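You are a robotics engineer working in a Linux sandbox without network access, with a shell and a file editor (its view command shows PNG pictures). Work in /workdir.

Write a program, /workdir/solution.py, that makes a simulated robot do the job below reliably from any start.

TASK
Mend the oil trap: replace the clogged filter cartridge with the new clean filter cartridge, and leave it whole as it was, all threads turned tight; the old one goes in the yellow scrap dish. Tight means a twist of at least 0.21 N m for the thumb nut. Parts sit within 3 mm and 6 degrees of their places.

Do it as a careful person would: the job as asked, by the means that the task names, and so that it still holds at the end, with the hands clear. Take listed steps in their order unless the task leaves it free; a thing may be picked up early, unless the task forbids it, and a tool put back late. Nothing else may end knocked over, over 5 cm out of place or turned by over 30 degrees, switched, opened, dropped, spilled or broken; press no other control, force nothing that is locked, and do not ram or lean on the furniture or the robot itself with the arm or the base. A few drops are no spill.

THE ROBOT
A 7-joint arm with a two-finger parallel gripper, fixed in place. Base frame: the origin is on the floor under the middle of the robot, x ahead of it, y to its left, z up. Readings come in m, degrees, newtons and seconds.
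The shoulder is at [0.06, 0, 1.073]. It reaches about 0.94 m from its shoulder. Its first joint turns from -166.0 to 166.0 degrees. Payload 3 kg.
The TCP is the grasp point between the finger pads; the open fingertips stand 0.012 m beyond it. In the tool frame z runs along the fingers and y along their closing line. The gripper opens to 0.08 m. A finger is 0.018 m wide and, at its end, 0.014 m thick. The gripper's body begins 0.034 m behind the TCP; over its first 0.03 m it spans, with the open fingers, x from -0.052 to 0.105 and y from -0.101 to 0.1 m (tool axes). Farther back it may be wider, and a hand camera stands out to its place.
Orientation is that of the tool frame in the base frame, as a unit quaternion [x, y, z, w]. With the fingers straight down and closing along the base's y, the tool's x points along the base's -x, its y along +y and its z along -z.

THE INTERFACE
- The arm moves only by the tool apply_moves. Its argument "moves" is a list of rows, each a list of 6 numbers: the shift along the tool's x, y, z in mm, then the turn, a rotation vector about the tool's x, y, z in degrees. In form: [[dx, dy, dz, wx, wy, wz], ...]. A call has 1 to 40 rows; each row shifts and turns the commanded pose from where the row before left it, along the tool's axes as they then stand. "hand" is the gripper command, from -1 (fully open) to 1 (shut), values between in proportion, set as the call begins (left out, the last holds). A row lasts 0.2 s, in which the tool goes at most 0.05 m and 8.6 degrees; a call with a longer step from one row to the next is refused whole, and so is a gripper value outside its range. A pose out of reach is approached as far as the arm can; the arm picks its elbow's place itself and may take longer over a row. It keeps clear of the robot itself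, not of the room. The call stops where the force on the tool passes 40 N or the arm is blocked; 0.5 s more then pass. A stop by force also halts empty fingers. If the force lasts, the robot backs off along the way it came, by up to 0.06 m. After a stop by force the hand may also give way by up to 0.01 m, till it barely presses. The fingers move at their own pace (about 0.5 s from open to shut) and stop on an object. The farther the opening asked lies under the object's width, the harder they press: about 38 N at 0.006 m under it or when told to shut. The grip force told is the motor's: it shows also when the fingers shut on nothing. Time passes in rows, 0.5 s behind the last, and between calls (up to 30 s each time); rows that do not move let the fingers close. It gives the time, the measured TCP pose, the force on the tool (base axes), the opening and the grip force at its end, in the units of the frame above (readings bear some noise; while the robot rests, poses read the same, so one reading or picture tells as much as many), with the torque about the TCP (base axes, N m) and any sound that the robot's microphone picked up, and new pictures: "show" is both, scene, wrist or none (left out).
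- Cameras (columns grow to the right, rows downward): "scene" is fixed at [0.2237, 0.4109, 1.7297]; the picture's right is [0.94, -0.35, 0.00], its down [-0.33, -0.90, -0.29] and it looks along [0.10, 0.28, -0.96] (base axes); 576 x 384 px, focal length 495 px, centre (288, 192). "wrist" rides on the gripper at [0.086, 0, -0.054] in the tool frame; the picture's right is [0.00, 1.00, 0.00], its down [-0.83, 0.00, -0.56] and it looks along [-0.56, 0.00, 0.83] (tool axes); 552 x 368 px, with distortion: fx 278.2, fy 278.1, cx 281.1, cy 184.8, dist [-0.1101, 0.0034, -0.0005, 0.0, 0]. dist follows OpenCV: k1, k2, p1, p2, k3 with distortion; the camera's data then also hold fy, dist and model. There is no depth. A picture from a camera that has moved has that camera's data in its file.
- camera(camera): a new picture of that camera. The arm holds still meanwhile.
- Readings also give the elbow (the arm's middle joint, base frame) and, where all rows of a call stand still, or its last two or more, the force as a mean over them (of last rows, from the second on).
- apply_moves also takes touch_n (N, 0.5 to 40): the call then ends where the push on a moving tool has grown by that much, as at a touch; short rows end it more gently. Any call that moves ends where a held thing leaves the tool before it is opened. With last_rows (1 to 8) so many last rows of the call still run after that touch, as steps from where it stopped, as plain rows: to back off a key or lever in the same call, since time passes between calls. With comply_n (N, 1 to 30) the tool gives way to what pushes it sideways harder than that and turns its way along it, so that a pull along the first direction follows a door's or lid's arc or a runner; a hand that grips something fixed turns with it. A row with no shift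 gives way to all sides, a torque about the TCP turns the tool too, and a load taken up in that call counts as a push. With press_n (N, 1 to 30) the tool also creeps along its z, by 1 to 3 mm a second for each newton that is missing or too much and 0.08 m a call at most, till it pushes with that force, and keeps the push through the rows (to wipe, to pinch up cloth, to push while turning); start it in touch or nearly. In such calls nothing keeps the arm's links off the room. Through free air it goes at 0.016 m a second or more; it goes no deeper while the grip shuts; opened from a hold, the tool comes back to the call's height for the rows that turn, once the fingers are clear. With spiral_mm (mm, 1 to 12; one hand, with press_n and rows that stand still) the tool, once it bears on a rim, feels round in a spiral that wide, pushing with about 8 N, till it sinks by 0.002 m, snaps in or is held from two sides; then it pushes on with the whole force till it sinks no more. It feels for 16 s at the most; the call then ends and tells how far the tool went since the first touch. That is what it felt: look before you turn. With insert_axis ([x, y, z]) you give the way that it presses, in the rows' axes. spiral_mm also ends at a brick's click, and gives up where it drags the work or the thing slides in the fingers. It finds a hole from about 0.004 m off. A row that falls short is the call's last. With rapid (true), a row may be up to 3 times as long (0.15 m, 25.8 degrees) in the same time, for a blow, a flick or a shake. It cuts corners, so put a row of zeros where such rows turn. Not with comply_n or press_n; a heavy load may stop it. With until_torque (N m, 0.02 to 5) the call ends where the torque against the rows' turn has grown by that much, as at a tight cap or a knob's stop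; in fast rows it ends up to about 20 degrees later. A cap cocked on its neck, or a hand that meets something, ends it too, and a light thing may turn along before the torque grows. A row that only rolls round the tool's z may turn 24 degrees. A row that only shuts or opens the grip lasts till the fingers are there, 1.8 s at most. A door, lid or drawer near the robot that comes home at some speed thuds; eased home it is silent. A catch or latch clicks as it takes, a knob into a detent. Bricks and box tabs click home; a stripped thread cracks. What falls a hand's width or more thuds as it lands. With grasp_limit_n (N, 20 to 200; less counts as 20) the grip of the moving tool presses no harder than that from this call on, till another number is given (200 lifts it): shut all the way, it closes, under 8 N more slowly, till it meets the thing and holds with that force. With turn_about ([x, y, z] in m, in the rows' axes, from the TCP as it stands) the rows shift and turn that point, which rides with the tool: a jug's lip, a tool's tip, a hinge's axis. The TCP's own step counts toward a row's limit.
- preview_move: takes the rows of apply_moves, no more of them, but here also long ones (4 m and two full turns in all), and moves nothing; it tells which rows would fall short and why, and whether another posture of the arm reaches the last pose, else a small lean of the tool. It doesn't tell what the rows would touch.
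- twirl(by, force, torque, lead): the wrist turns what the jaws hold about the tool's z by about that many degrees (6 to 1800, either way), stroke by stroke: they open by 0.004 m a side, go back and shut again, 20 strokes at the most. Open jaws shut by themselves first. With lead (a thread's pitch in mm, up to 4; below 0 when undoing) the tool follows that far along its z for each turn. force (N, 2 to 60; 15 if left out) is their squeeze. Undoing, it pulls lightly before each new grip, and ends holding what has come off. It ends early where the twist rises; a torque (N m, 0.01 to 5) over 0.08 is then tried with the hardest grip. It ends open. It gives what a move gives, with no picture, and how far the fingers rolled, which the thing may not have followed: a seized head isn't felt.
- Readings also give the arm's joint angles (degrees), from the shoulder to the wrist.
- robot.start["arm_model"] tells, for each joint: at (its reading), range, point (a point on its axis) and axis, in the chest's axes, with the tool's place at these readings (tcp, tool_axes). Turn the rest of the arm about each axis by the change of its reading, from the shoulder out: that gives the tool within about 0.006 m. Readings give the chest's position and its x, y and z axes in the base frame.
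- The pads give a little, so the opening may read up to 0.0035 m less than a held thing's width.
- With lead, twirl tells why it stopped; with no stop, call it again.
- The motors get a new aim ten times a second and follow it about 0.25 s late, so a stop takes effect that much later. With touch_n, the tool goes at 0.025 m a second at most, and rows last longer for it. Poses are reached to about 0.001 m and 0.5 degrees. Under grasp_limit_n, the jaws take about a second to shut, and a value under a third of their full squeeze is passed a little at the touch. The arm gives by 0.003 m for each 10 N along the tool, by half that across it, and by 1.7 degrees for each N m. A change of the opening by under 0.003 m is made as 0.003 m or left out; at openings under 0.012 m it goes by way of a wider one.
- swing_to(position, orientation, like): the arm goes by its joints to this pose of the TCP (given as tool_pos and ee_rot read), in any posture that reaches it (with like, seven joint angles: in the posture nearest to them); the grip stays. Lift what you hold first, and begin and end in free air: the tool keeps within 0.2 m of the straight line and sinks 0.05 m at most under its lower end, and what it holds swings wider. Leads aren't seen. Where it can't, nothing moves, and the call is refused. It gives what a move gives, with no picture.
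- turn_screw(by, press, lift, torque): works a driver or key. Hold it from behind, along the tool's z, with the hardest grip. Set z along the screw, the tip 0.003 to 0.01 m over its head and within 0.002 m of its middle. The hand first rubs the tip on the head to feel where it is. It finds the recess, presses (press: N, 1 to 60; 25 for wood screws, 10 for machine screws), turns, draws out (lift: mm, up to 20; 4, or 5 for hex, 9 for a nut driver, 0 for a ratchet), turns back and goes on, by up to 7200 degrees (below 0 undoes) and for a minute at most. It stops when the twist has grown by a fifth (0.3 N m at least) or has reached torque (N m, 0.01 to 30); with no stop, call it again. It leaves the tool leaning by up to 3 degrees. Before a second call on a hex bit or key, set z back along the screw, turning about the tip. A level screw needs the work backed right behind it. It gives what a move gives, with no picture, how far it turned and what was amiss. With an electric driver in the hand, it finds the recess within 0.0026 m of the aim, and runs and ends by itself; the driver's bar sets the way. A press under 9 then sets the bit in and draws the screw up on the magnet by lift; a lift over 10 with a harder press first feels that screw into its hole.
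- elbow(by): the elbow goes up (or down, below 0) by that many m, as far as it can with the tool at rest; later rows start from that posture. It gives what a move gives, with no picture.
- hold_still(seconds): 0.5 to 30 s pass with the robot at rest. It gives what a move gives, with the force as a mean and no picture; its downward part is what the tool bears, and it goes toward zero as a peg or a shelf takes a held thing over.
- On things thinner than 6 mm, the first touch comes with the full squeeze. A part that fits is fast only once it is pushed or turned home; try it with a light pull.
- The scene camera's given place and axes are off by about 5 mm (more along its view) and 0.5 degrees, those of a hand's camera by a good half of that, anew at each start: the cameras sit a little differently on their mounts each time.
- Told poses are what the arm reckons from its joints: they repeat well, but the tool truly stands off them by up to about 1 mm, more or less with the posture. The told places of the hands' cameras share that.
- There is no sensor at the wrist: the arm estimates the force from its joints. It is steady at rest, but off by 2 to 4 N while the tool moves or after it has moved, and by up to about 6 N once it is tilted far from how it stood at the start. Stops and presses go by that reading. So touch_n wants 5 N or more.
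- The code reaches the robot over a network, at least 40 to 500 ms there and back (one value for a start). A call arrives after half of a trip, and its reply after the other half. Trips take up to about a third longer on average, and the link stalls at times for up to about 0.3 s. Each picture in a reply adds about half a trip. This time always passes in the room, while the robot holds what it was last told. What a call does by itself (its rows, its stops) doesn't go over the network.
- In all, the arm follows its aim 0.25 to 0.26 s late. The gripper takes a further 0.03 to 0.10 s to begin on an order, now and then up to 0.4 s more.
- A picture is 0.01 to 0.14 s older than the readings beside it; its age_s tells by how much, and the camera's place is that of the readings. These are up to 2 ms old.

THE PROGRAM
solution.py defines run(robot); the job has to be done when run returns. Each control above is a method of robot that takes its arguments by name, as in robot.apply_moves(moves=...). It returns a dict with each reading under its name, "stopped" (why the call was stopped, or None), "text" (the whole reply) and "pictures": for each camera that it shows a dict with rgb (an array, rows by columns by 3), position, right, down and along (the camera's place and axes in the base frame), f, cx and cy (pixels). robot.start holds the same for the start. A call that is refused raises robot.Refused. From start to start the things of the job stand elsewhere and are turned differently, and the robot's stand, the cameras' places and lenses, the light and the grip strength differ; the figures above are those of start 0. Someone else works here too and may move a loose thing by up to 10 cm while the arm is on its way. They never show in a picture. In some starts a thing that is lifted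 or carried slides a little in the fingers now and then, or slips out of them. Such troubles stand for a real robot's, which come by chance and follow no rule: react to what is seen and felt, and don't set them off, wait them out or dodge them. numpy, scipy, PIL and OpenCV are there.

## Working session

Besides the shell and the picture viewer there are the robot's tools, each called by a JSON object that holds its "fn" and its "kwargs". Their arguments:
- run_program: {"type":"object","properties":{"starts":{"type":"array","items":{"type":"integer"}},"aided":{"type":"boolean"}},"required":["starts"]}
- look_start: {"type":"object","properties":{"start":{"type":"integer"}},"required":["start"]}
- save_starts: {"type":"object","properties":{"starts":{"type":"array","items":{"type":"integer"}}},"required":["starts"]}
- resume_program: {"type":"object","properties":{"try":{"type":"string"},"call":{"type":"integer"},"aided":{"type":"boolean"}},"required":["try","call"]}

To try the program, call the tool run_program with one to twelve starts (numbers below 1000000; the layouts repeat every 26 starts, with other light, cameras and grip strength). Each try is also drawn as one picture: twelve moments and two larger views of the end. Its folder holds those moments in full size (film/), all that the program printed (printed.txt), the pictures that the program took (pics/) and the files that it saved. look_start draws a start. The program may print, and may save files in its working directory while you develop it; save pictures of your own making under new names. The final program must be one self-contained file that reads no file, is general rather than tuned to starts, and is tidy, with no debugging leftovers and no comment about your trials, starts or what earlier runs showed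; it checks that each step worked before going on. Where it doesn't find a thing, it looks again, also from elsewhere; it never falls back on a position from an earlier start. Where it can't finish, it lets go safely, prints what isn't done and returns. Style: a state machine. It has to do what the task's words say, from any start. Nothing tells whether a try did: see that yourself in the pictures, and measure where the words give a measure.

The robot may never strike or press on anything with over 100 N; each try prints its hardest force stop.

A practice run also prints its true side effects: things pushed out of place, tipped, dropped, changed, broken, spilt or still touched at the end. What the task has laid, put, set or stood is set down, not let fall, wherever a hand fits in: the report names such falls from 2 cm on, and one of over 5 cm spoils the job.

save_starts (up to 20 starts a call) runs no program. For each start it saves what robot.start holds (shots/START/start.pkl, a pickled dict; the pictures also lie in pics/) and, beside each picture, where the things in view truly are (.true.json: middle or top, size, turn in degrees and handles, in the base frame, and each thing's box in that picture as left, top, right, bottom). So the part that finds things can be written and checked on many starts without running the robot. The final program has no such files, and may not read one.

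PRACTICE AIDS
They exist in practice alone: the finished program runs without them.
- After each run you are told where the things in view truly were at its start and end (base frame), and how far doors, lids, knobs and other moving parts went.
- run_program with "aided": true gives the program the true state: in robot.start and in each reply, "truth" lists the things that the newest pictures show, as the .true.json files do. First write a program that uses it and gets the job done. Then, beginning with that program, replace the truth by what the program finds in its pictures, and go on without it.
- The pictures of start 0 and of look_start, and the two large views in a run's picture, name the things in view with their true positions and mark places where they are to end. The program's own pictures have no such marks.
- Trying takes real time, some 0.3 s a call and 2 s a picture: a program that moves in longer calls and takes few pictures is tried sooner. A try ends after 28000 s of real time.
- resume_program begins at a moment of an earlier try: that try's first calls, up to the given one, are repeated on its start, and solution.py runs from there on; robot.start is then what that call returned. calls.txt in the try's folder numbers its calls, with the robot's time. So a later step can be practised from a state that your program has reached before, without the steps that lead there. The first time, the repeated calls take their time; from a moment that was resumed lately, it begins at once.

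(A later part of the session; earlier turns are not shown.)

```bash
cd /workdir && cat src/c_view.py src/d_find.py
```

```text
# -------------------------------------------------------------------- seeing

EDGE_CONTRAST = 6.0  # grey levels across 2 px at which an edge counts half


def grain_of(rgb):
    """The direction of the edges at each pixel, as a doubled angle of length up to 1."""
    dx, dy = (cv2.Sobel(rgb, cv2.CV_32F, *order, scale=0.25) for order in ((1, 0), (0, 1)))
    xx, yy, xy = (dx * dx).sum(2), (dy * dy).sum(2), (dx * dy).sum(2)
    return cv2.GaussianBlur(np.dstack([xx - yy, 2 * xy]) / (xx + yy + 2 * EDGE_CONTRAST ** 2)[..., None], (0, 0), 1.2)


class View:
    """A picture with its camera's place and lens."""

    def __init__(self, picture):
        self.rgb = cv2.GaussianBlur(picture["rgb"].astype(np.float32), (0, 0), 0.7)
        self.grain = grain_of(self.rgb)
        axes = Rotation.from_matrix(np.column_stack([picture[key] for key in ("right", "down", "along")]))
        self.pose = frame(picture["position"], axes.as_matrix())
        self.focal = np.array([picture["f"], picture.get("fy", picture["f"])])
        self.centre = np.array([picture["cx"], picture["cy"]])
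        self.dist = np.array(picture.get("dist", np.zeros(5)))

    def shrunk(self, scale):
        """The same view with fewer pixels."""
        if scale > 0.95:
            return self
        small = copy(self)
        small.rgb = cv2.resize(self.rgb, None, fx=scale, fy=scale, interpolation=cv2.INTER_AREA)
        small.focal, small.centre = self.focal * scale, (self.centre + 0.5) * scale - 0.5
        small.grain = grain_of(small.rgb)
        return small

    def pixels(self, points):
        """Where points given in the camera's own frame show; far outside if they cannot."""
        depth = np.maximum(points[..., 2], 1e-4)
        x, y = points[..., 0] / depth, points[..., 1] / depth
        k1, k2, p1, p2, k3 = self.dist
        r2 = x * x + y * y
        gain = np.where(r2 < 2.4, 1 + r2 * (k1 + r2 * (k2 + r2 * k3)), 9.0)
        bent = (x * gain + 2 * p1 * x * y + p2 * (r2 + 2 * x * x), y * gain + p1 * (r2 + 2 * y * y) + 2 * p2 * x * y)
        return np.stack(bent, -1) * self.focal + self.centre

    def project(self, points):
        return self.pixels(carry(inverse(self.pose), points))

    def covers(self, pixels, margin=2):
        rows, columns = self.rgb.shape[:2]
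        return ((pixels >= margin) & (pixels <= (columns - 1 - margin, rows - 1 - margin))).all(-1)

    def sample(self, pixels, image=None):
        """The picture (or an image like it) at a table of pixels; 0 outside."""
        where = np.clip(pixels, -9, 9999).astype(np.float32)
        blocks = [cv2.remap(self.rgb if image is None else image, where[first:first + 30000], None, cv2.INTER_LINEAR)
                  for first in range(0, len(where), 30000)]
        return np.concatenate(blocks)

    def painted(self, paint):
        """How well each pixel's colour goes with a paint, from 0 to 1."""
        return paint(*tones(self.rgb)).astype(np.float32)

    def likeness(self, points, ways):
        """How well the picture shows each row of a table of edge pieces (in the camera's frame), up to 1."""
        pixels = self.pixels(points)
        dx, dy = np.moveaxis(self.pixels(points + 1e-4 * ways) - pixels, -1, 0)
        grain, size = self.sample(pixels, self.grain), np.hypot(dx, dy) + 1e-9
        return ((grain[..., 0] * (dy * dy - dx * dx) - grain[..., 1] * 2 * dx * dy) / size).sum(1) / size.sum(1)

    def stands_out(self, shape, seen):
        """For poses in the camera's frame: how much of the ground round the shape is of another colour than it."""
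        inner = np.median(self.sample(self.pixels(carry_all(seen, shape.spots))), 1)[:, None]
        circle = ring(1.1 * np.hypot(shape.span, shape.middle[2]), 0, 0.012)[0]
        outer = self.sample(self.pixels(carry_all(seen, shape.middle[None]) + circle))
        ratio = np.log((outer + 6) / (inner + 6))
        shade = ratio.mean(-1, keepdims=True)
        return ramp(length(ratio - shade) + 0.25 * np.abs(shade[..., 0]), 0.06, 0.12).mean(1)


class Sighting:
    """One thing in one picture; placed(x) is its pose in the camera's frame for the unknowns x."""

    def __init__(self, view, shape, placed, blockers=()):
        self.view, self.shape, self.placed, self.blockers = view, shape, placed, blockers

    def outline(self, x):
        """The edge points in plain view, with their pixels and the normals there."""
        pose = self.placed(x)
        points, ways = self.shape.edges(inverse(pose)[:3, 3])
        pixels = self.view.pixels(carry(pose, points))
        along = self.view.pixels(carry(pose, points + 1e-4 * ways)) - pixels
        keep = self.view.covers(pixels, 4)
        for shape, place in self.blockers:
            into = inverse(place)
            keep &= ~shape.hides(carry(into @ pose, points), into[:3, 3], 0.0008)
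        normals = along[:, ::-1] * (1, -1) / (length(along)[:, None] + 1e-9)
        self.share = keep.mean()
        return points[keep], ways[keep], pixels[keep], normals[keep]

    def contrast(self, pixels, normals, offsets):
        """How fast the colour changes across the outline, at these offsets (px) from it."""
        across = np.r_[offsets[0] - 1, offsets[0] - 0.5, offsets, offsets[-1] + 0.5, offsets[-1] + 1]
        line = pixels[:, None] + across[:, None] * normals[:, None]
        sideways = (normals[:, ::-1] * (1, -1))[:, None]
        colours = sum(self.view.sample(line + shift * sideways) for shift in (-1.5, 0, 1.5)) / 3
        return length(colours[:, 4:] - colours[:, :-4])

    def measure(self, x, reach):
        """Pairs the outline with the likeliest picture edge within reach (px)."""
        self.points, self.ways, pixels, self.normals = self.outline(x)
        self.found, self.trust = pixels, np.zeros(len(pixels))
        if not len(pixels):
            return
        offsets = np.arange(-reach - 0.5, reach + 0.6, 0.5)
        change = self.contrast(pixels, self.normals, offsets)
        before, here, after = change[:, :-2], change[:, 1:-1], change[:, 2:]
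        merit = (here >= before) * (here > after) * here ** 2 / (here ** 2 + EDGE_CONTRAST ** 2)
        best = np.arange(len(pixels)), np.argmax(merit * np.exp(-(offsets[1:-1] / reach) ** 2), 1)
        bend = np.minimum(before[best] - 2 * here[best] + after[best], -1e-6)
        offset = offsets[1:-1][best[1]] + np.clip(0.25 * (before[best] - after[best]) / bend, -0.25, 0.25)
        self.found, self.trust = pixels + offset[:, None] * self.normals, merit[best]

    def misfit(self, x):
        return ((self.view.pixels(carry(self.placed(x), self.points)) - self.found) * self.normals).sum(1)

    def support(self, x):
        """How well the picture bears out the visible outline, up to 1."""
        if self.share < 0.25:
            return 0.0
        pose = self.placed(x)
        return float(self.view.likeness(carry(pose, self.points)[None], self.ways[None] @ pose[:3, :3].T)[0])


def fit(sightings, spread, reaches=(6, 4, 2, 2), start=None):
    """The unknowns that lay the outlines on the picture edges; spread is how far each may be from 0."""
    spread = np.array(spread, float)
    x = np.zeros(len(spread)) if start is None else np.array(start, float)

    def misfits(at):
        return np.concatenate([sighting.misfit(at) for sighting in sightings])

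    for reach in reaches:
        for sighting in sightings:
            sighting.measure(x, reach)
        trust = np.concatenate([sighting.trust for sighting in sightings])
        misfit = misfits(x)
        slopes = np.column_stack([(misfits(x + step) - misfit) * 100 for step in np.diag(spread / 100)])
        change = np.zeros(len(x))
        for _ in range(8):
            weight = trust / (1 + ((misfit + slopes @ change) / (0.4 * reach)) ** 2) ** 2
            change = -np.linalg.solve(slopes.T @ (slopes * weight[:, None]) + np.eye(len(x)),
                                      slopes.T @ (weight * misfit) + x / spread)
        x = x + change * spread
    return x


def spun(poses, degrees):
    """The poses, each turned about its own z by its angle."""
    turns = np.tile(np.eye(4), (len(poses), 1, 1))
    turns[:, :3, :3] = Rotation.from_rotvec(np.outer(degrees, UP), degrees=True).as_matrix()
    return poses @ turns


def grid(centre, reach, step):
    """Points on a level disc."""
    line = step * np.arange(-(reach // step), reach // step + 1)
    shifts = np.stack(np.meshgrid(line, line, 0), -1).reshape(-1, 3)
    return centre + shifts[length(shifts) <= reach]


def posed(points, attitudes):
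    """Poses at each of the points in each of the attitudes."""
    poses = np.tile(np.eye(4), (len(points), len(attitudes), 1, 1))
    poses[:, :, :3, :3], poses[:, :, :3, 3] = attitudes, points[:, None]
    return poses.reshape(-1, 4, 4)


def yawed(angles, axes=np.eye(3)):
    return [turn("z", angle) @ axes for angle in angles]


def likeliest(view, shape, poses, count=5, outlined=True):
    """Those of the poses at which the picture looks most like the shape, no two of them close together."""
    seen = inverse(view.pose) @ poses
    shown = view.covers(view.pixels(carry_all(seen, shape.middle[None])[:, 0]), 0)
    poses, seen = poses[shown], seen[shown]
    if not len(poses):
        return []
    eyes = -np.einsum("nji,nj->ni", seen[:, :3, :3], seen[:, :3, 3])
    eye = np.median(eyes, 0)
    if shape.round:
        seen = spun(seen, bearing(eyes.T))
        eye = np.array([np.median(length(eyes[:, :2])), 0, eye[2]])
    score = np.ones(len(poses))
    if shape.paint:
        pixels = view.pixels(carry_all(seen, shape.spots))
        score = view.sample(pixels, view.painted(shape.paint)).sum(1) \
            / np.maximum(view.covers(pixels, 0).sum(1), 0.8 * len(shape.spots))
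    if outlined:
        kept = np.argsort(-score)[:max(1, np.sum(score > 0.6 * score.max()))]
        points, ways = (part[::max(1, len(part) // 70)] for part in shape.edges(eye))
        poses, score = poses[kept], score[kept] * np.concatenate([
            view.likeness(carry_all(some, points), carry_all(some, ways) - some[:, None, :3, 3])
            for some in np.array_split(seen[kept], len(kept) // 5000 + 1)])
    found = []
    while len(found) < count and score.max() > 0:
        found.append(poses[score.argmax()])
        score[length(poses[:, :3, 3] - found[-1][:3, 3]) < shape.span / 4] = 0
    return found


def settle(view, shape, pose, spread, axes=np.eye(3), blockers=(), reaches=(5, 3, 2)):
    """Support and pose of a shape's best fit near a pose; it may shift along and turn about the axes by spread."""
    pivot = frame(carry(pose, shape.middle), axes)
    into, rest = inverse(view.pose), inverse(pivot) @ pose
    sighting = Sighting(view, shape, lambda x: into @ pivot @ nudge(x) @ rest,
                        [(other, into @ place) for other, place in blockers])
    x = fit([sighting], np.maximum(spread, 1e-7), reaches)
    return sighting.support(x), pivot @ nudge(x) @ rest
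```

```bash
cd /workdir && cat src/e_arm.py src/f_bench.py
```

```text
# ------------------------------------------------------------------- the arm

SHOULDER = np.array([0.06, 0.0, 1.073])
DOWN = np.diag([-1.0, 1.0, -1.0])
STILL = [0.0] * 6
FULL_OPENING = 0.08
ROLL_RANGE = (-90, 180)  # headings that the last joint can hold, counted from the arm's own bearing


class Trouble(Exception):
    """A step did not work out."""


def tool_axes(heading, pitch=0.0):
    """The tool pointing down with its camera looking along a heading; pitch raises the camera."""
    return turn("z", heading) @ DOWN @ turn("y", pitch)


def azimuth(point):
    return bearing(point - SHOULDER)


def radius(points):
    return length((points - SHOULDER)[..., :2])


def heading_of(tool):
    return bearing(tool[:3, 1]) - 90


def roll_of(tool):
    middle = np.mean(ROLL_RANGE)
    return middle + wrap(heading_of(tool) - azimuth(tool[:3, 3]) - middle)


def overreach(tool):
    """How far a pose of the tool lies beyond the stretched arm."""
    shoulder = carry(inverse(tool), SHOULDER)
    return np.hypot(shoulder[2] + 0.207, length(shoulder[:2]) - 0.088) - 0.712


def drawn_in(tool):
    """The pose itself, or the next one toward the robot that is in reach."""
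    return frame(-max(0, overreach(tool)) * 1.1 * turn("z", azimuth(tool[:3, 3]))[:, 0]) @ tool


def in_reach(tool):
    return overreach(tool) <= 0 and ROLL_RANGE[0] <= roll_of(tool) <= ROLL_RANGE[1]


def row_between(pose, other):
    step = inverse(pose) @ other
    return [*map(float, step[:3, 3] * 1000), *map(float, Rotation.from_matrix(step[:3, :3]).as_rotvec(degrees=True))]


def apart(pose, other):
    """The distance and the angle between two poses."""
    row = np.array(row_between(pose, other))
    return length(row[:3]) / 1000, length(row[3:])


def rows_between(start, goal, step):
    """Rows along a straight line, turning the way round that the last joint allows."""
    begin, end = (azimuth(pose[:3, 3]) + roll_of(pose) for pose in (start, goal))
    end = begin + wrap(end - begin) if apart(start, goal)[1] < 20 else end
    tilt = turn("z", -begin) @ start[:3, :3]
    swing = Rotation.from_matrix(tilt.T @ turn("z", -end) @ goal[:3, :3]).as_rotvec(degrees=True)
    shift = (goal - start)[:3, 3]
    count = int(max(length(shift) / step, (abs(end - begin) + length(swing)) / 8)) + 1
    poses = [frame(start[:3, 3] + share * shift, turn("z", begin + share * (end - begin)) @ tilt)
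             @ nudge(np.r_[0, 0, 0, share * swing]) for share in np.arange(1, count) / count]
    poses = [start, *(map(drawn_in, poses) if step > 0.01 else poses), goal]
    return [row_between(*pair) for pair in zip(poses, poses[1:])]


class Arm:
    """The moves of the arm and the gripper; aim is the commanded pose and pose the measured one."""

    def __init__(self, robot):
        self.robot = robot
        self.note(robot.start)
        self.aim = self.pose

    def note(self, reading):
        self.reading = reading
        self.pose = frame(reading["tool_pos"], Rotation.from_quat(reading["ee_rot"]).as_matrix())
        self.width = reading["width"]

    def send(self, rows, **options):
        """Runs the rows; tells whether none of them was stopped."""
        for first in range(0, len(rows), 40):
            self.note(self.robot.apply_moves(moves=rows[first:first + 40], **options))
            if self.reading["stopped"] or "press_n" in options:
                self.aim = self.pose
                return not self.reading["stopped"]
        for row in rows:
            self.aim = self.aim @ nudge(np.r_[np.array(row[:3]) / 1000, row[3:]])
        return True

    def rows_through(self, poses, step):
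        """Rows from the aim through the poses, with a pause at each corner."""
        rows = []
        for start, goal in zip([self.aim, *poses], poses):
            rows += [STILL] * 2 * bool(rows) + rows_between(start, goal, step)
        return rows

    def can_go(self, *poses):
        rows = [row for start, goal in zip([self.aim, *poses], poses) for row in rows_between(start, goal, 0.04)]
        joined = [row_between(np.eye(4), np.linalg.multi_dot([np.eye(4)] + [
            nudge(np.r_[np.array(row[:3]) / 1000, row[3:]]) for row in rows[first:first + 4]]))
                  for first in range(0, len(rows), 4)]
        return "would fall short" not in self.robot.preview_move(moves=joined)["text"]

    def go(self, *poses, step=0.035):
        """Goes through free air, and makes up for any drift of the aim."""
        free = self.send(self.rows_through(poses, step))
        distance, angle = apart(self.pose, poses[-1])
        if free and (distance > 0.001 or angle > 0.6):
            self.aim = self.pose
            free = self.send(self.rows_through(poses[-1:], 0.01))
        if not free or apart(self.pose, poses[-1])[0] > 0.004:
            self.aim = self.pose
            raise Trouble(f"the arm did not get where it was sent ({self.reading['stopped'] or 'out of reach'})")

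    def feel(self, goal, force=7, slow=0.0):
        """Goes until something is touched, the last stretch slowly; tells whether it was."""
        for _ in range(3):
            shift = (self.aim - goal)[:3, 3]
            near = frame(shift * min(1.0, slow / max(length(shift), 1e-9))) @ goal
            if not self.send(rows_between(self.aim, near, 0.005) + rows_between(near, goal, 0.002), touch_n=force):
                return True
            if apart(self.pose, goal)[0] < 0.006:
                return False
            self.aim = self.pose
        return True

    def fingers(self, opening, squeeze=200, then=()):
        """Sets the opening, waits for the fingers, and then runs the rows."""
        return self.send([STILL, *then], hand=1 - 2 * opening / FULL_OPENING, grasp_limit_n=squeeze)

    def rolling(self, degrees, rise=0.0):
        """Rows that turn the tool about its own axis, anticlockwise from above, and raise it."""
        count = int(abs(degrees) / 24.001) + 1
        return [[0.0, 0.0, float(-rise * 1000 / count), 0.0, 0.0, float(-degrees / count)]] * count


# ----------------------------------------------------------------- the bench

HAND_ROOM = 0.005  # the least room that a planned pose leaves round the hand
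LYING = turn("y", 90)
STAND_UP_PITCH = -28.0


class Thing:
    """A thing of the job. It rests on the bench, sits on the trap or is in the hand."""

    def __init__(self, name, shape, width=0.0, grip_height=0.0, seat=None, squeeze=200):
        self.name, self.shape, self.width, self.grip_height = name, shape, width, grip_height
        self.seat, self.squeeze = None if seat is None else frame(seat), squeeze
        self.holder, self.local = None, None
        self.fallen = False
        self.opening = min(FULL_OPENING, width + 0.019)

    @property
    def pose(self):
        """None as long as the thing has not been seen."""
        if self.holder is None:
            return self.local
        return None if self.holder.pose is None else self.holder.pose @ self.local

    @property
    def middle(self):
        return carry(self.pose, self.shape.middle)

    @property
    def lying(self):
        return lean(self.pose) > 45

    def put(self, pose, holder=None):
        self.holder, self.local = holder, pose if holder is None else inverse(holder.pose) @ pose

    def is_part_of(self, thing):
        return thing is self or thing is self.holder


class Bench:
    """What is known of the things, and the choice of grips and places that this allows."""

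    def __init__(self):
        self.board = Thing("board", BOARD)
        self.dish = Thing("scrap dish", DISH)
        self.trap = Thing("oil trap", BASE, 0.026, BAR_SEAT + 0.0135)
        self.clean = Thing("clean cartridge", CLEAN, 0.038, 0.041, UP * RECESS_FLOOR, 25)
        self.clogged = Thing("clogged cartridge", CLOGGED, 0.038, 0.041, UP * RECESS_FLOOR, 25)
        self.bowl = Thing("bowl", BOWL, 0.058, 0.049, UP * RECESS_FLOOR, 25)
        self.bar = Thing("clamp bar", BAR, 0.026, 0.0135, UP * BAR_SEAT)
        self.nuts = [Thing(name, NUT, 0.028, 0.0145, (side * STUD_SPACING, 0, NUT_SEAT))
                     for name, side in (("first thumb nut", -1), ("second thumb nut", 1))]
        for part in (self.clogged, self.bowl, self.bar, *self.nuts):
            part.holder, part.local = self.trap, part.seat
        self.things = [self.dish, self.trap, self.clean, self.clogged, self.bowl, self.bar, *self.nuts]
        self.mat_views = []

    def others(self, thing):
        """The shapes and poses of all known things but this one and its parts."""
        return [(other.shape, other.pose) for other in self.things
                if not other.is_part_of(thing) and other.pose is not None]

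    def whole(self, thing):
        """A thing's shape with the parts that sit on it."""
        return thing.shape.with_parts([(part.shape, part.local) for part in self.things if part.holder is thing])

    def obstacles(self, thing):
        return self.others(thing) + [(FIXTURES, self.board.pose)]

    def inside(self, thing, points):
        """How far inside a thing's footprint the points lie."""
        return -thing.shape.solids[0].beside(carry(inverse(thing.pose), points))

    def floor(self, points, thing=None):
        """The height of what a thing would stand on at these points."""
        height = BOARD_TOP - BOARD_THICKNESS * (self.inside(self.board, points) < -0.008)
        if thing not in (None, self.dish, self.trap):
            for support, top in [(self.dish, DISH_FLOOR)] + [(self.trap, BLOCK_TOP)] * thing.fallen:
                if support.pose is not None:
                    height = np.where(self.inside(support, points) > 0, support.pose[2, 3] + top, height)
        return height

    def on_mat(self, points):
        """Whether a picture has shown the bare mat at these points."""
        return np.max([view.sample(view.project(points), view.painted(mint)) for view in self.mat_views], 0) > 0.5

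    def room(self, thing, tool):
        """The room round the open hand at a thing, counted up to 2 cm."""
        hand = hand_shape(thing.opening)
        skin = carry(tool, hand.skin)
        behind_tips = skin[hand.skin[:, 2] < -0.03]
        gaps = [gap(hand, tool, shape, pose) for shape, pose in self.obstacles(thing)
                if carry(pose, shape.skin)[:, 2].max() > skin[:, 2].min()
                and length((pose - tool)[:2, 3]) < shape.span + 0.16]
        return min(0.02, (behind_tips[:, 2] - self.floor(behind_tips)).min(), *gaps)

    def roomiest(self, thing, tools, roll=45):
        """Those poses of the tool that are in reach and leave room, the best first."""
        rated = [(self.room(thing, tool), tool) for tool in tools if in_reach(tool)]
        rated.sort(key=lambda pair: abs(roll_of(pair[1]) - roll) * 2e-5 - pair[0])
        return [tool for room, tool in rated if room >= HAND_ROOM]

    def grip(self, thing, heading, pitch):
        """The tool's pose for gripping a thing; a lying one is taken nearer its top end."""
        if thing.lying:
            return frame(carry(thing.pose, thing.shape.middle + 0.008 * UP), tool_axes(heading, pitch))
        height = thing.grip_height + 0.009 * abs(np.sin(np.radians(pitch)))
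        return frame(thing.pose[:3, 3] + height * UP, tool_axes(heading, pitch))

    def grip_like(self, thing, tool):
        """The grip nearest to this pose of the tool."""
        heading = heading_of(tool)
        if thing.lying or not thing.shape.round:
            heading += wrap(bearing(thing.pose[:3, 2 if thing.lying else 0]) - heading, 180)
        return self.grip(thing, heading, np.degrees(np.arcsin(tool[2, 0])))

    def grips(self, thing, steepest=40):
        """The grips that a thing allows where it is, the most upright first."""
        if thing.lying or not thing.shape.round:
            headings = bearing(thing.pose[:3, 2 if thing.lying else 0]) + np.array([0, 180])
        else:
            headings = azimuth(thing.middle) + np.arange(ROLL_RANGE[0] + 5, ROLL_RANGE[1], 10)
        for pitch in range(0, min(steepest, 10 if thing is self.trap else 40) + 1, 10):
            yield from self.roomiest(thing, [self.grip(thing, heading, way)
                                             for heading in headings for way in {pitch, -pitch}])

    def standing_grips(self, thing):
        """The grip, if there is one, from which a quarter turn of the hand stands a lying thing up."""
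        return self.roomiest(thing, [self.grip(thing, bearing(-thing.pose[:3, 2]), STAND_UP_PITCH)])

    def handy(self, thing):
        """Whether a thing stands where the upright hand can take it."""
        return not thing.lying and next(self.grips(thing, 0), None) is not None

    def holds(self, thing, held, goal, roll=45):
        """The tool's poses that bring a thing, held so, to a goal; the best first."""
        spins = [0]
        if thing.shape.round and lean(goal) < 45:
            spins = roll - roll_of(goal @ inverse(held)) + np.arange(0, 360, 10)
        return self.roomiest(thing, [goal @ frame(axes=axes) @ inverse(held) for axes in yawed(spins)], roll)

    def hold_like(self, thing, goal, tool):
        """The hold nearest to this pose of the tool that brings a held thing to a goal."""
        if thing.shape.round and lean(goal) < 45:
            goal = goal @ upright(0, 0, 0, heading_of(tool) - heading_of(goal @ inverse(thing.local)))
        return goal @ inverse(thing.local)

    def places(self, thing, lying=False, taken=()):
        """Free, level places for a thing on the board or the mat, the roomiest first."""
        shape = thing.shape
        points = grid(self.board.pose[:3, 3], 0.36, 0.01)
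        points[:, 2] = self.floor(points)
        points = points[(radius(points) > 0.4) & (radius(points) < 0.78)]
        places = posed(points, yawed(range(0, 1 if shape.round and not lying else 360, 15), LYING if lying else np.eye(3)))
        if lying:
            places = frame(UP * shape.span) @ places @ frame(-shape.middle)
        outline = carry_all(places, shape.skin[::len(shape.skin) // 24])
        depth = self.inside(self.board, outline)
        surroundings = outline + 0.012 * (outline - outline.mean(1, keepdims=True)) / shape.span
        surroundings[..., 2] = BOARD_TOP - BOARD_THICKNESS
        on_mat = (depth.max(1) < -0.01) & self.on_mat(surroundings).all(1)
        room = np.where(on_mat, 0.025, np.minimum(0.05, 3 * depth.min(1)))
        places, outline, room = places[room > 0.02], outline[room > 0.02], room[room > 0.02]
        for other, pose in [*self.obstacles(thing), *taken]:
            points = carry(inverse(pose), outline)
            for solid in other.solids:
                room = np.minimum(room, (solid.distance if lean(pose) > 45 else solid.beside)(points).min(1))
        far = np.maximum(radius(places[:, :3, 3]) - 0.74, 0)
        order = np.argsort(0.01 * length((places - self.trap.pose)[:, :2, 3]) + 0.1 * far - room)
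        return places[order[room[order] > 0.012]]

    def parking(self, thing, lying=False):
        """Places for a held thing that leave room for the parts still to come off, and for the clean cartridge."""
        taken = []
        for part in (self.bar, self.bowl):
            if part.holder is self.trap:
                taken += [(part.shape, place) for place in self.places(part, taken=taken)[:1]]
        waiting = self.clean.holder is None and self.clean.pose is not None and self.handy(self.clean)
        hand, held = thing.holder, thing.local
        for places in (self.places(thing, lying, taken), self.places(thing, lying)):
            for place in places[np.unique(np.geomspace(1, len(places) + 1, 150).astype(int))[:-1] - 1]:
                tools = self.holds(thing, held, place, roll_of(hand.pose))
                if tools and self.room(thing, tools[0]) > 2 * HAND_ROOM:
                    thing.put(place)
                    usable = (not lying or self.standing_grips(thing)) and (not waiting or self.handy(self.clean))
                    thing.holder, thing.local = hand, held
                    if usable:
                        yield place

    def dish_places(self):
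        """Places for a cartridge on the dish's floor, from its middle toward the robot."""
        inward = -turn("z", azimuth(self.dish.middle))[:, 0]
        feet = self.dish.pose[:3, 3] + DISH_FLOOR * UP + np.outer([0, 0.01, 0.02, 0.03], inward)
        return [frame(foot) for foot in feet if self.inside(self.dish, foot) > 0.032]

    def stud_reach(self, pose):
        return radius(carry(pose, [nut.seat[:3, 3] for nut in self.nuts])).max()

    def trap_fits(self, place):
        """Whether the trap can be carried straight to a place, just above the board, and stand there."""
        here, others = self.trap.pose, self.others(self.trap)
        step = np.array(row_between(here, place)) / (1000, 1000, 1000, 1, 1, 1)
        least = min(0.01, *(gap(BASE, pose, *other) for other in others for pose in (here, place))) - 0.003
        return least > 0 and all(gap(BASE, here @ nudge(step * share), *other) > least
                                 for other in others for share in (0.25, 0.5, 0.75))

    def trap_place(self):
        """The nearest place for the trap at which both nuts are well in reach."""
        here = self.trap.pose
        places = posed(grid(here[:3, 3], 0.16, 0.01), yawed(range(-24, 25, 8), here[:3, :3]))
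        turned = np.abs(wrap(bearing(places[:, :3, 0].T) - bearing(here[:3, 0])))
        footprint = BASE.solids[0].rim(0, 0.02)[0]
        for place in places[np.argsort(length((places - here)[:, :3, 3]) + 0.0007 * turned)]:
            if self.stud_reach(place) < 0.78 and self.inside(self.board, carry(place, footprint)).min() > 0.003 \
                    and all(gap(BASE, place, *obstacle) > 0.02 for obstacle in self.obstacles(self.trap)) \
                    and self.trap_fits(place):
                return place
        raise Trouble("there is no free place for the trap within reach")
```

```bash
cd /workdir && cat src/g_eyes.py src/h_hand.py
```

```text
# ------------------------------------------------------------------ the eyes

SURROUNDINGS = Solid(0, 0, (0.39, 0.21), at=(0, -0.025))  # where things are looked for, in the board's frame
SEARCH_STEP = 2.5  # px between the poses that a search tries
WIDE_STEP = 0.004  # the least distance between them in a wide search
SURE, FOUND = 0.85, 0.6  # shares of a shape's crisp support: no need to look further; enough to go by


class Eyes:
    """Finds the things in the cameras' pictures and notes their poses."""

    def __init__(self, robot, arm, bench):
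        self.robot, self.arm, self.bench = robot, arm, bench
        self.corrections = {"scene": np.eye(4), "wrist": np.eye(4)}
        self.depth_doubt = 0.006  # of the hand's camera, until it is calibrated

    def view(self, camera="wrist"):
        view = View(self.robot.camera(camera=camera)["pictures"][camera])
        view.pose = view.pose @ self.corrections[camera]
        return view

    def blockers(self, thing):
        """What may stand between a camera and a thing: the fingers and the other things."""
        return [(Shape(finger_solids(self.arm.width)), self.arm.pose), *self.bench.others(thing)]

    def best(self, view, thing, poses, spread, axes=np.eye(3)):
        """Support, as a share of a crisp one, and pose of the best fit that begins at one of the poses."""
        fits, shape = [(0.0, None)], self.bench.whole(thing)
        for pose in poses:
            yaws = not shape.round or lean(pose) > 45
            support, pose = settle(view, shape, pose, np.multiply(spread, (1, 1, 1, 1, 1, yaws)), axes,
                                   self.blockers(thing))
            if thing.shape in (CLEAN, CLOGGED) and thing.holder is None:
                support *= view.stands_out(shape, inverse(view.pose) @ pose[None])[0] ** 2
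            fits.append((support, pose))
        support, pose = max(fits, key=lambda pair: pair[0])
        return support / shape.crisp, pose

    def find_board(self, view):
        ray = view.pose[:3, 2]
        centre = view.pose[:3, 3] + ray * (BOARD_TOP - view.pose[2, 3]) / ray[2]
        rough = likeliest(view, BOARD, posed(grid(centre, 0.6, 0.02), yawed(range(0, 180, 6))), 5, outlined=False)
        poses = [pose for near in rough for pose in likeliest(
            view, BOARD, posed(grid(near[:3, 3], 0.04, 0.004), yawed(range(-10, 11), near[:3, :3])), 1)]
        support, pose = self.best(view, self.bench.board, poses, (0.01, 0.01, 0, 0, 0, 3))
        if support >= FOUND:
            self.bench.board.put(pose if pose[:3, 1] @ (pose[:3, 3] - SHOULDER) > 0 else pose @ upright(0, 0, 0, 180))
            self.bench.mat_views.append(view)
        return support >= FOUND

    def stances(self, view, thing, centre, step, swing):
        """For each way in which a thing can rest: its attitudes, and how high its middle then is."""
        shape = thing.shape
        if not shape.round:
            turns = np.arange(-swing, swing, np.degrees(step / shape.span))
            return [(yawed(turns, np.eye(3) if thing.pose is None else turn("z", bearing(thing.pose[:3, 0]))),
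                     shape.middle[2])]
        stances = [([np.eye(3)], shape.middle[2])]
        if shape in (CLEAN, CLOGGED):
            turns = bearing(view.pose[:3, 3] - centre) + np.arange(-90, 90, np.degrees(step / shape.middle[2]))
            stances.append((yawed(turns, LYING), shape.span))
        return stances

    def search(self, view, thing, centre, reach, swing=90):
        """Support and pose of the best match for a thing at rest within reach of a point."""
        bench, shape, wide = self.bench, self.bench.whole(thing), reach > 0.05
        fine = SEARCH_STEP * length(view.pose[:3, 3] - centre) / view.focal[0]
        step = max(fine, WIDE_STEP * wide)
        points = grid(centre, reach, step)
        points[:, 2] = bench.floor(points, thing)
        points = points[SURROUNDINGS.beside(carry(inverse(bench.board.pose), points)) < 0]
        others = [other for other in bench.things if other.pose is not None and other is not bench.dish
                  and other.holder is not self.arm and not other.is_part_of(thing)]
        for other in others * (thing is not bench.trap):
            middles, eye = (carry(inverse(other.pose), point) for point in (points + shape.middle, view.pose[:3, 3]))
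            points = points[(other.shape.distance(middles) > 0.005) & ~(other.shape.hides(middles, eye) & wide)]
        doubt = self.depth_doubt * (fine < 0.003)
        points = np.vstack([points + UP * height for height in {-doubt * (not wide), 0, doubt * (not wide)}])
        coarse = view.shrunk(fine / step)
        poses = [pose for attitudes, height in self.stances(view, thing, centre, step, swing)
                 for pose in likeliest(coarse, shape, posed(points + UP * height, attitudes) @ frame(-shape.middle),
                                       12 if wide else 3)
                 if all(gap(shape, pose, other.shape, other.pose) > -0.004 for other in others)]
        return self.best(view, thing, poses, (0.005, 0.005, doubt, 0, 0, 5))

    def spot(self, view, thing, centre=None, reach=0.13, least=FOUND):
        """Looks for a thing where it was and, unless it is plainly there, round about; gives the support, or 0."""
        fits = [(0.0, None)]
        if thing.pose is not None:
            fits.append(self.best(view, thing, [thing.pose], (0.003, 0.003, self.depth_doubt, 0, 0, 2)))
            if fits[-1][0] < SURE or self.depth_doubt:
                fits.append(self.search(view, thing, thing.middle, 0.02, 8))
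        if max(support for support, _ in fits) < SURE:
            fits.append(self.search(view, thing, thing.middle if centre is None else centre, reach))
        support, pose = max(fits, key=lambda pair: pair[0])
        if support < least:
            return 0.0
        thing.put(self.same_way(thing, pose))
        return support

    def same_way(self, thing, pose):
        """Of a lying cartridge's two like ends, the top is the one it was, or the one it fell outward with."""
        if lean(pose) < 45:
            return pose
        known = thing.pose is not None and thing.lying
        top = thing.pose[:3, 2] if known else pose[:3, 3] - self.bench.board.pose[:3, 3]
        return pose if pose[:3, 2] @ top > 0 else pose @ frame(2 * thing.shape.middle, turn("x", 180))

    def see_held(self, view, thing):
        """Notes how a thing sits in the fingers, where it may have slid or swung."""
        tool, spread = self.arm.pose, (0.0015, 0.0005, 0.0015, 0.3, 1.0, 0.3)
        if thing.shape.glass:
            return True
        support, pose = self.best(view, thing, [thing.pose], spread, tool[:3, :3])
        shifts = np.array(list(product(np.arange(-0.012, 0.0121, 0.001), [0], np.arange(-0.006, 0.018, 0.001))))
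        slid = tool @ posed(shifts, [turn("y", angle) for angle in range(-40, 41, 2)]) @ thing.local
        slid_support, slid_pose = self.best(view, thing, likeliest(view, thing.shape, slid, 3), spread, tool[:3, :3])
        if slid_support > support + 0.08:
            support, pose = slid_support, slid_pose
        if support >= FOUND:
            thing.put(pose, self.arm)
        return support >= FOUND

    def see_seated(self, view, part):
        """Whether a part shows where it is thought to sit on the trap."""
        support, pose = self.best(view, part, [part.pose], (0.001, 0.001, 0.001, 0, 0, 1))
        return support >= FOUND and apart(pose, part.pose)[0] < 0.003

    def gauge(self, looks, nut):
        """Where a nut is on its stud, from views on different sides of it; None if it does not show."""
        def placed(view):
            return lambda x: inverse(view.pose) @ frame(x) @ nut.pose

        sightings = [Sighting(view, NUT, placed(view), [(shape, inverse(view.pose) @ pose) for shape, pose in blockers])
                     for view, blockers in looks]
        fits = []
        for start in 0.0025 * np.vstack([np.zeros(3), np.eye(3), -np.eye(3)]):
            shift = fit(sightings, [0.003] * 3, (6, 4, 2, 2), start)
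            fits.append((np.mean([sighting.support(shift) for sighting in sightings]), shift))
        support, shift = max(fits, key=lambda pair: pair[0])
        return frame(shift) @ nut.pose if support >= FOUND * NUT.crisp else None

    def calibrate(self, looks):
        """Finds how the hand's camera really sits, from views of the trap and where each of them puts it."""
        trap = self.bench.trap
        slopes = np.vstack([np.hstack([-view.pose[:3, :3], np.eye(3)[:, :2]]) for view, _ in looks])
        rough = np.linalg.lstsq(slopes, np.concatenate([pose[:3, 3] - UP * BOARD_TOP for _, pose in looks]), None)[0]
        start = upright(*rough[3:], BOARD_TOP, bearing(trap.pose[:3, 0]))

        def block(x):
            return start @ upright(x[6], x[7], 0, x[8])

        def placed(view):
            return lambda x: inverse(view.pose @ nudge(x[:6])) @ block(x)

        sightings = [Sighting(view, self.bench.whole(trap), placed(view)) for view, _ in looks]
        x = fit(sightings, [0.005] * 3 + [0.3] * 3 + [0.003, 0.003, 2], (8, 6, 4, 3, 2, 2), np.r_[rough[:3], [0] * 6])
        self.last = sightings, x, [sighting.support(x) for sighting in sightings]
        if min(sighting.support(x) for sighting in sightings) < FOUND * BASE.crisp:
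            return False
        self.corrections["wrist"], self.depth_doubt = nudge(x[:6]), 0.0
        trap.put(block(x))
        for view, _ in looks:
            view.pose = view.pose @ nudge(x[:6])
            self.bench.mat_views.append(view)
        return True

    def align_scene(self, shift):
        """Moves the scene camera, and what it has found, by its error."""
        view = self.bench.mat_views[0]
        self.corrections["scene"] = frame(view.pose[:3, :3].T @ shift)
        view.pose = frame(shift) @ view.pose
        for thing in (self.bench.board, self.bench.dish, self.bench.clean):
            if thing.pose is not None:
                thing.put(frame(shift) @ thing.pose)


# -------------------------------------------------------------- the handling

CLEAR_HEIGHT = BOARD_TOP + 0.14  # what travels above this passes over everything on the board
LOOKOUT_HEIGHT = BOARD_TOP + 0.27
GUARD_FORCE, TOUCH_FORCE = 11, 7
WIDTH_TOLERANCE = 0.005
HOME_TOLERANCE = 0.0025


def close_by(pose, other, distance=0.008, angle=8):
    return all(np.less(apart(pose, other), (distance, angle)))


class Handling:
    """Picks things up, sets them down and seats them; it looks before each of these and checks after it."""

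    def __init__(self, robot):
        self.arm, self.bench = Arm(robot), Bench()
        self.eyes = Eyes(robot, self.arm, self.bench)

    @property
    def held(self):
        return next((thing for thing in self.bench.things if thing.holder is self.arm), None)

    def grasps(self, thing):
        return abs(self.arm.width - thing.width) < WIDTH_TOLERANCE

    def hover(self, tool, height=CLEAR_HEIGHT):
        """The pose, raised where needed so that the hand and what it holds are above a height."""
        lowest = underside(hand_shape(FULL_OPENING), tool)
        if self.held:
            lowest = min(lowest, underside(self.held.shape, tool @ self.held.local))
        return raised(tool, max(0.0, height - lowest))

    def travel(self, goal):
        """Goes straight up until all is clear, and then to a pose that is just as clear."""
        clear = self.hover(self.arm.aim)
        self.arm.go(*[clear] * (not close_by(clear, self.arm.aim)), goal)
        if self.held and not self.grasps(self.held):
            raise Trouble(f"the {self.held.name} has slipped out of the fingers")

    def descend(self, goal):
        """Moves over a pose, and comes straight down to it with care."""
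        self.arm.go(raised(goal, self.arm.aim[2, 3] - goal[2, 3]))
        if self.arm.feel(goal, GUARD_FORCE):
            raise Trouble("something is in the way of the hand")

    def lookout(self, point, roll):
        """A high pose of the tool from which the hand's camera sees all round a point."""
        axes = tool_axes(azimuth(point) + roll)
        return drawn_in(self.hover(frame(point + 0.09 * axes[:, 0], axes), LOOKOUT_HEIGHT))

    def seek(self, thing):
        """Looks for a thing from above, first where it was and then all over the board and round it."""
        tiles = carry(self.bench.board.pose, [(x, y, 0) for x in (0, 0.25, -0.25) for y in (-0.11, 0.08)])
        views = [(point, 0) for point in tiles]
        if thing.pose is not None:
            views = [(thing.middle, roll) for roll in (0, 110, -80)] + views
        best = FOUND
        for point, roll in views:
            self.travel(self.lookout(point, roll))
            best = self.eyes.spot(self.eyes.view(), thing, point, 0.15, best) or best
            if best >= SURE:
                break
        if best == FOUND:
            raise Trouble(f"the {thing.name} is not to be found")

    def reach_round(self, thing, grips):
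        """Brings the open fingers round a thing, with the first of the grips; follows it if it has been moved."""
        sighted = thing.holder or thing
        self.arm.fingers(thing.opening)
        for _ in range(4):
            grip = next(iter(grips()), None)
            if grip is None:
                raise Trouble(f"the hand cannot get at the {thing.name}")
            self.travel(drawn_in(self.hover(grip)))
            if not self.eyes.spot(self.eyes.view(), sighted):
                self.seek(sighted)
            elif close_by(self.bench.grip_like(thing, grip), grip):
                return self.descend(self.bench.grip_like(thing, grip))
        raise Trouble(f"the {thing.name} does not stay where it is seen")

    def clasp(self, thing):
        """Shuts the fingers on a thing, which that brings between their middles."""
        self.arm.fingers(0, thing.squeeze)
        if not self.grasps(thing):
            self.arm.fingers(thing.opening)
            raise Trouble(f"the fingers have missed the {thing.name}")
        thing.put(thing.pose, self.arm)
        thing.local[1, 3] -= carry(thing.local, thing.shape.middle)[1]
        thing.fallen = False

    def pick(self, thing, grips=None):
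        """Takes a thing up, unless it is in the hand already; a part is drawn off the trap with care."""
        if self.held is thing:
            return
        mounted = thing.holder is self.bench.trap
        self.reach_round(thing, grips or (lambda: self.bench.grips(thing)))
        self.clasp(thing)
        if mounted and self.arm.feel(raised(self.arm.aim, 0.03), GUARD_FORCE + 2):
            raise Trouble(f"the {thing.name} does not come off")

    def line_up(self, thing, goals, target=None):
        """Carries a held thing over the first of the goals that it can be brought to, and sees it and the target
        in one picture. Gives the goal and the tool's pose for it."""
        for _ in range(4):
            ways = ((goal, tool) for goal in goals()
                    for tool in self.bench.holds(thing, thing.local, goal, roll_of(self.arm.pose))[:1])
            goal, tool = next(ways, (None, None))
            if goal is None:
                raise Trouble(f"the {thing.name} cannot be brought to its place as it is held")
            self.travel(drawn_in(self.hover(tool)))
            goal = self.aim_anew(thing, goal, target)
            if goal is None:
                self.seek(target)
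            elif close_by(self.bench.hold_like(thing, goal, tool), tool):
                return goal, self.bench.hold_like(thing, goal, tool)
        raise Trouble(f"the {thing.name} cannot be lined up with its place")

    def aim_anew(self, thing, goal, target):
        """Sees how a thing is held, and gives the goal as the target now stands; None if that does not show."""
        view = self.eyes.view()
        self.eyes.see_held(view, thing)
        if target is None:
            return goal
        local = inverse(target.pose) @ goal
        return target.pose @ local if self.eyes.spot(view, target) else None

    def lower(self, thing, goal, tool):
        """Lowers a held thing until it touches; gives how far above the goal that is."""
        self.arm.go(raised(tool, self.arm.aim[2, 3] - tool[2, 3]))
        if not self.arm.feel(raised(tool, -0.008), TOUCH_FORCE, slow=0.016):
            raise Trouble(f"nothing bears the {thing.name}")
        return (thing.pose - goal)[2, 3]

    def let_go(self, thing, pose, holder=None):
        """Opens the fingers, rises, and sees that the thing has stayed behind."""
        in_hand = thing.local
        self.arm.fingers(thing.opening)
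        thing.put(pose, holder)
        self.travel(self.hover(self.arm.aim))
        view = self.eyes.view()
        if holder is None and self.eyes.spot(view, thing) \
                or holder and self.eyes.spot(view, holder) and self.eyes.see_seated(view, thing):
            return
        self.arm.fingers(0, thing.squeeze)
        if self.grasps(thing):
            thing.holder, thing.local = self.arm, in_hand
            raise Trouble(f"the {thing.name} has stuck to a finger")
        self.arm.fingers(thing.opening)
        self.seek(holder or thing)

    def set_down(self, thing, goals, target=None):
        goal, tool = self.line_up(thing, goals, target)
        if self.lower(thing, goal, tool) > 2 * HOME_TOLERANCE:
            raise Trouble(f"something is in the way of the {thing.name}")
        self.let_go(thing, goal)

    def park(self, thing, lying=False):
        self.set_down(thing, lambda: self.bench.parking(thing, lying))

    def fetch(self, thing, goals):
        """Takes a thing with a grip that can bring it to one of the goals, if need be by way of a free place."""
        def serves(held):
            return any(self.bench.holds(thing, held, goal) for goal in goals())

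        def grips():
            return (grip for grip in self.bench.grips(thing) if serves(inverse(grip) @ thing.pose))

        if self.held is not thing and next(grips(), None) is None:
            self.pick(thing)
        if self.held is thing and not serves(thing.local):
            self.park(thing)
        self.pick(thing, grips)

    def seat(self, part, entry, rest=0.0, push=0):
        """Puts a part on the trap. Above its seat, it first meets the trap at entry and comes to lie at rest."""
        trap = self.bench.trap

        def goals():
            return [raised(trap.pose @ part.seat, rest)]

        self.fetch(part, goals)
        goal, tool = self.line_up(part, goals, trap)
        self.descend(raised(tool, entry - rest + 0.008))
        goal = self.aim_anew(part, goal, trap)
        if goal is None or not close_by(self.bench.hold_like(part, goal, tool), tool):
            raise Trouble(f"the {part.name} is no longer over its seat")
        tool = self.bench.hold_like(part, goal, tool)
        above = self.lower(part, goal, tool)
        if above > HOME_TOLERANCE:
            self.arm.send([STILL] * 3, press_n=max(push, 8), spiral_mm=3, insert_axis=list(map(float, -tool[2, :3])))
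            above = self.lower(part, goal, raised(self.arm.aim, -(part.pose - goal)[2, 3]))
        if above > HOME_TOLERANCE:
            raise Trouble(f"the {part.name} does not go home")
        if push:
            self.arm.feel(raised(self.arm.aim, -0.012), push - TOUCH_FORCE, slow=0.012)
        self.let_go(part, goal, trap)
```

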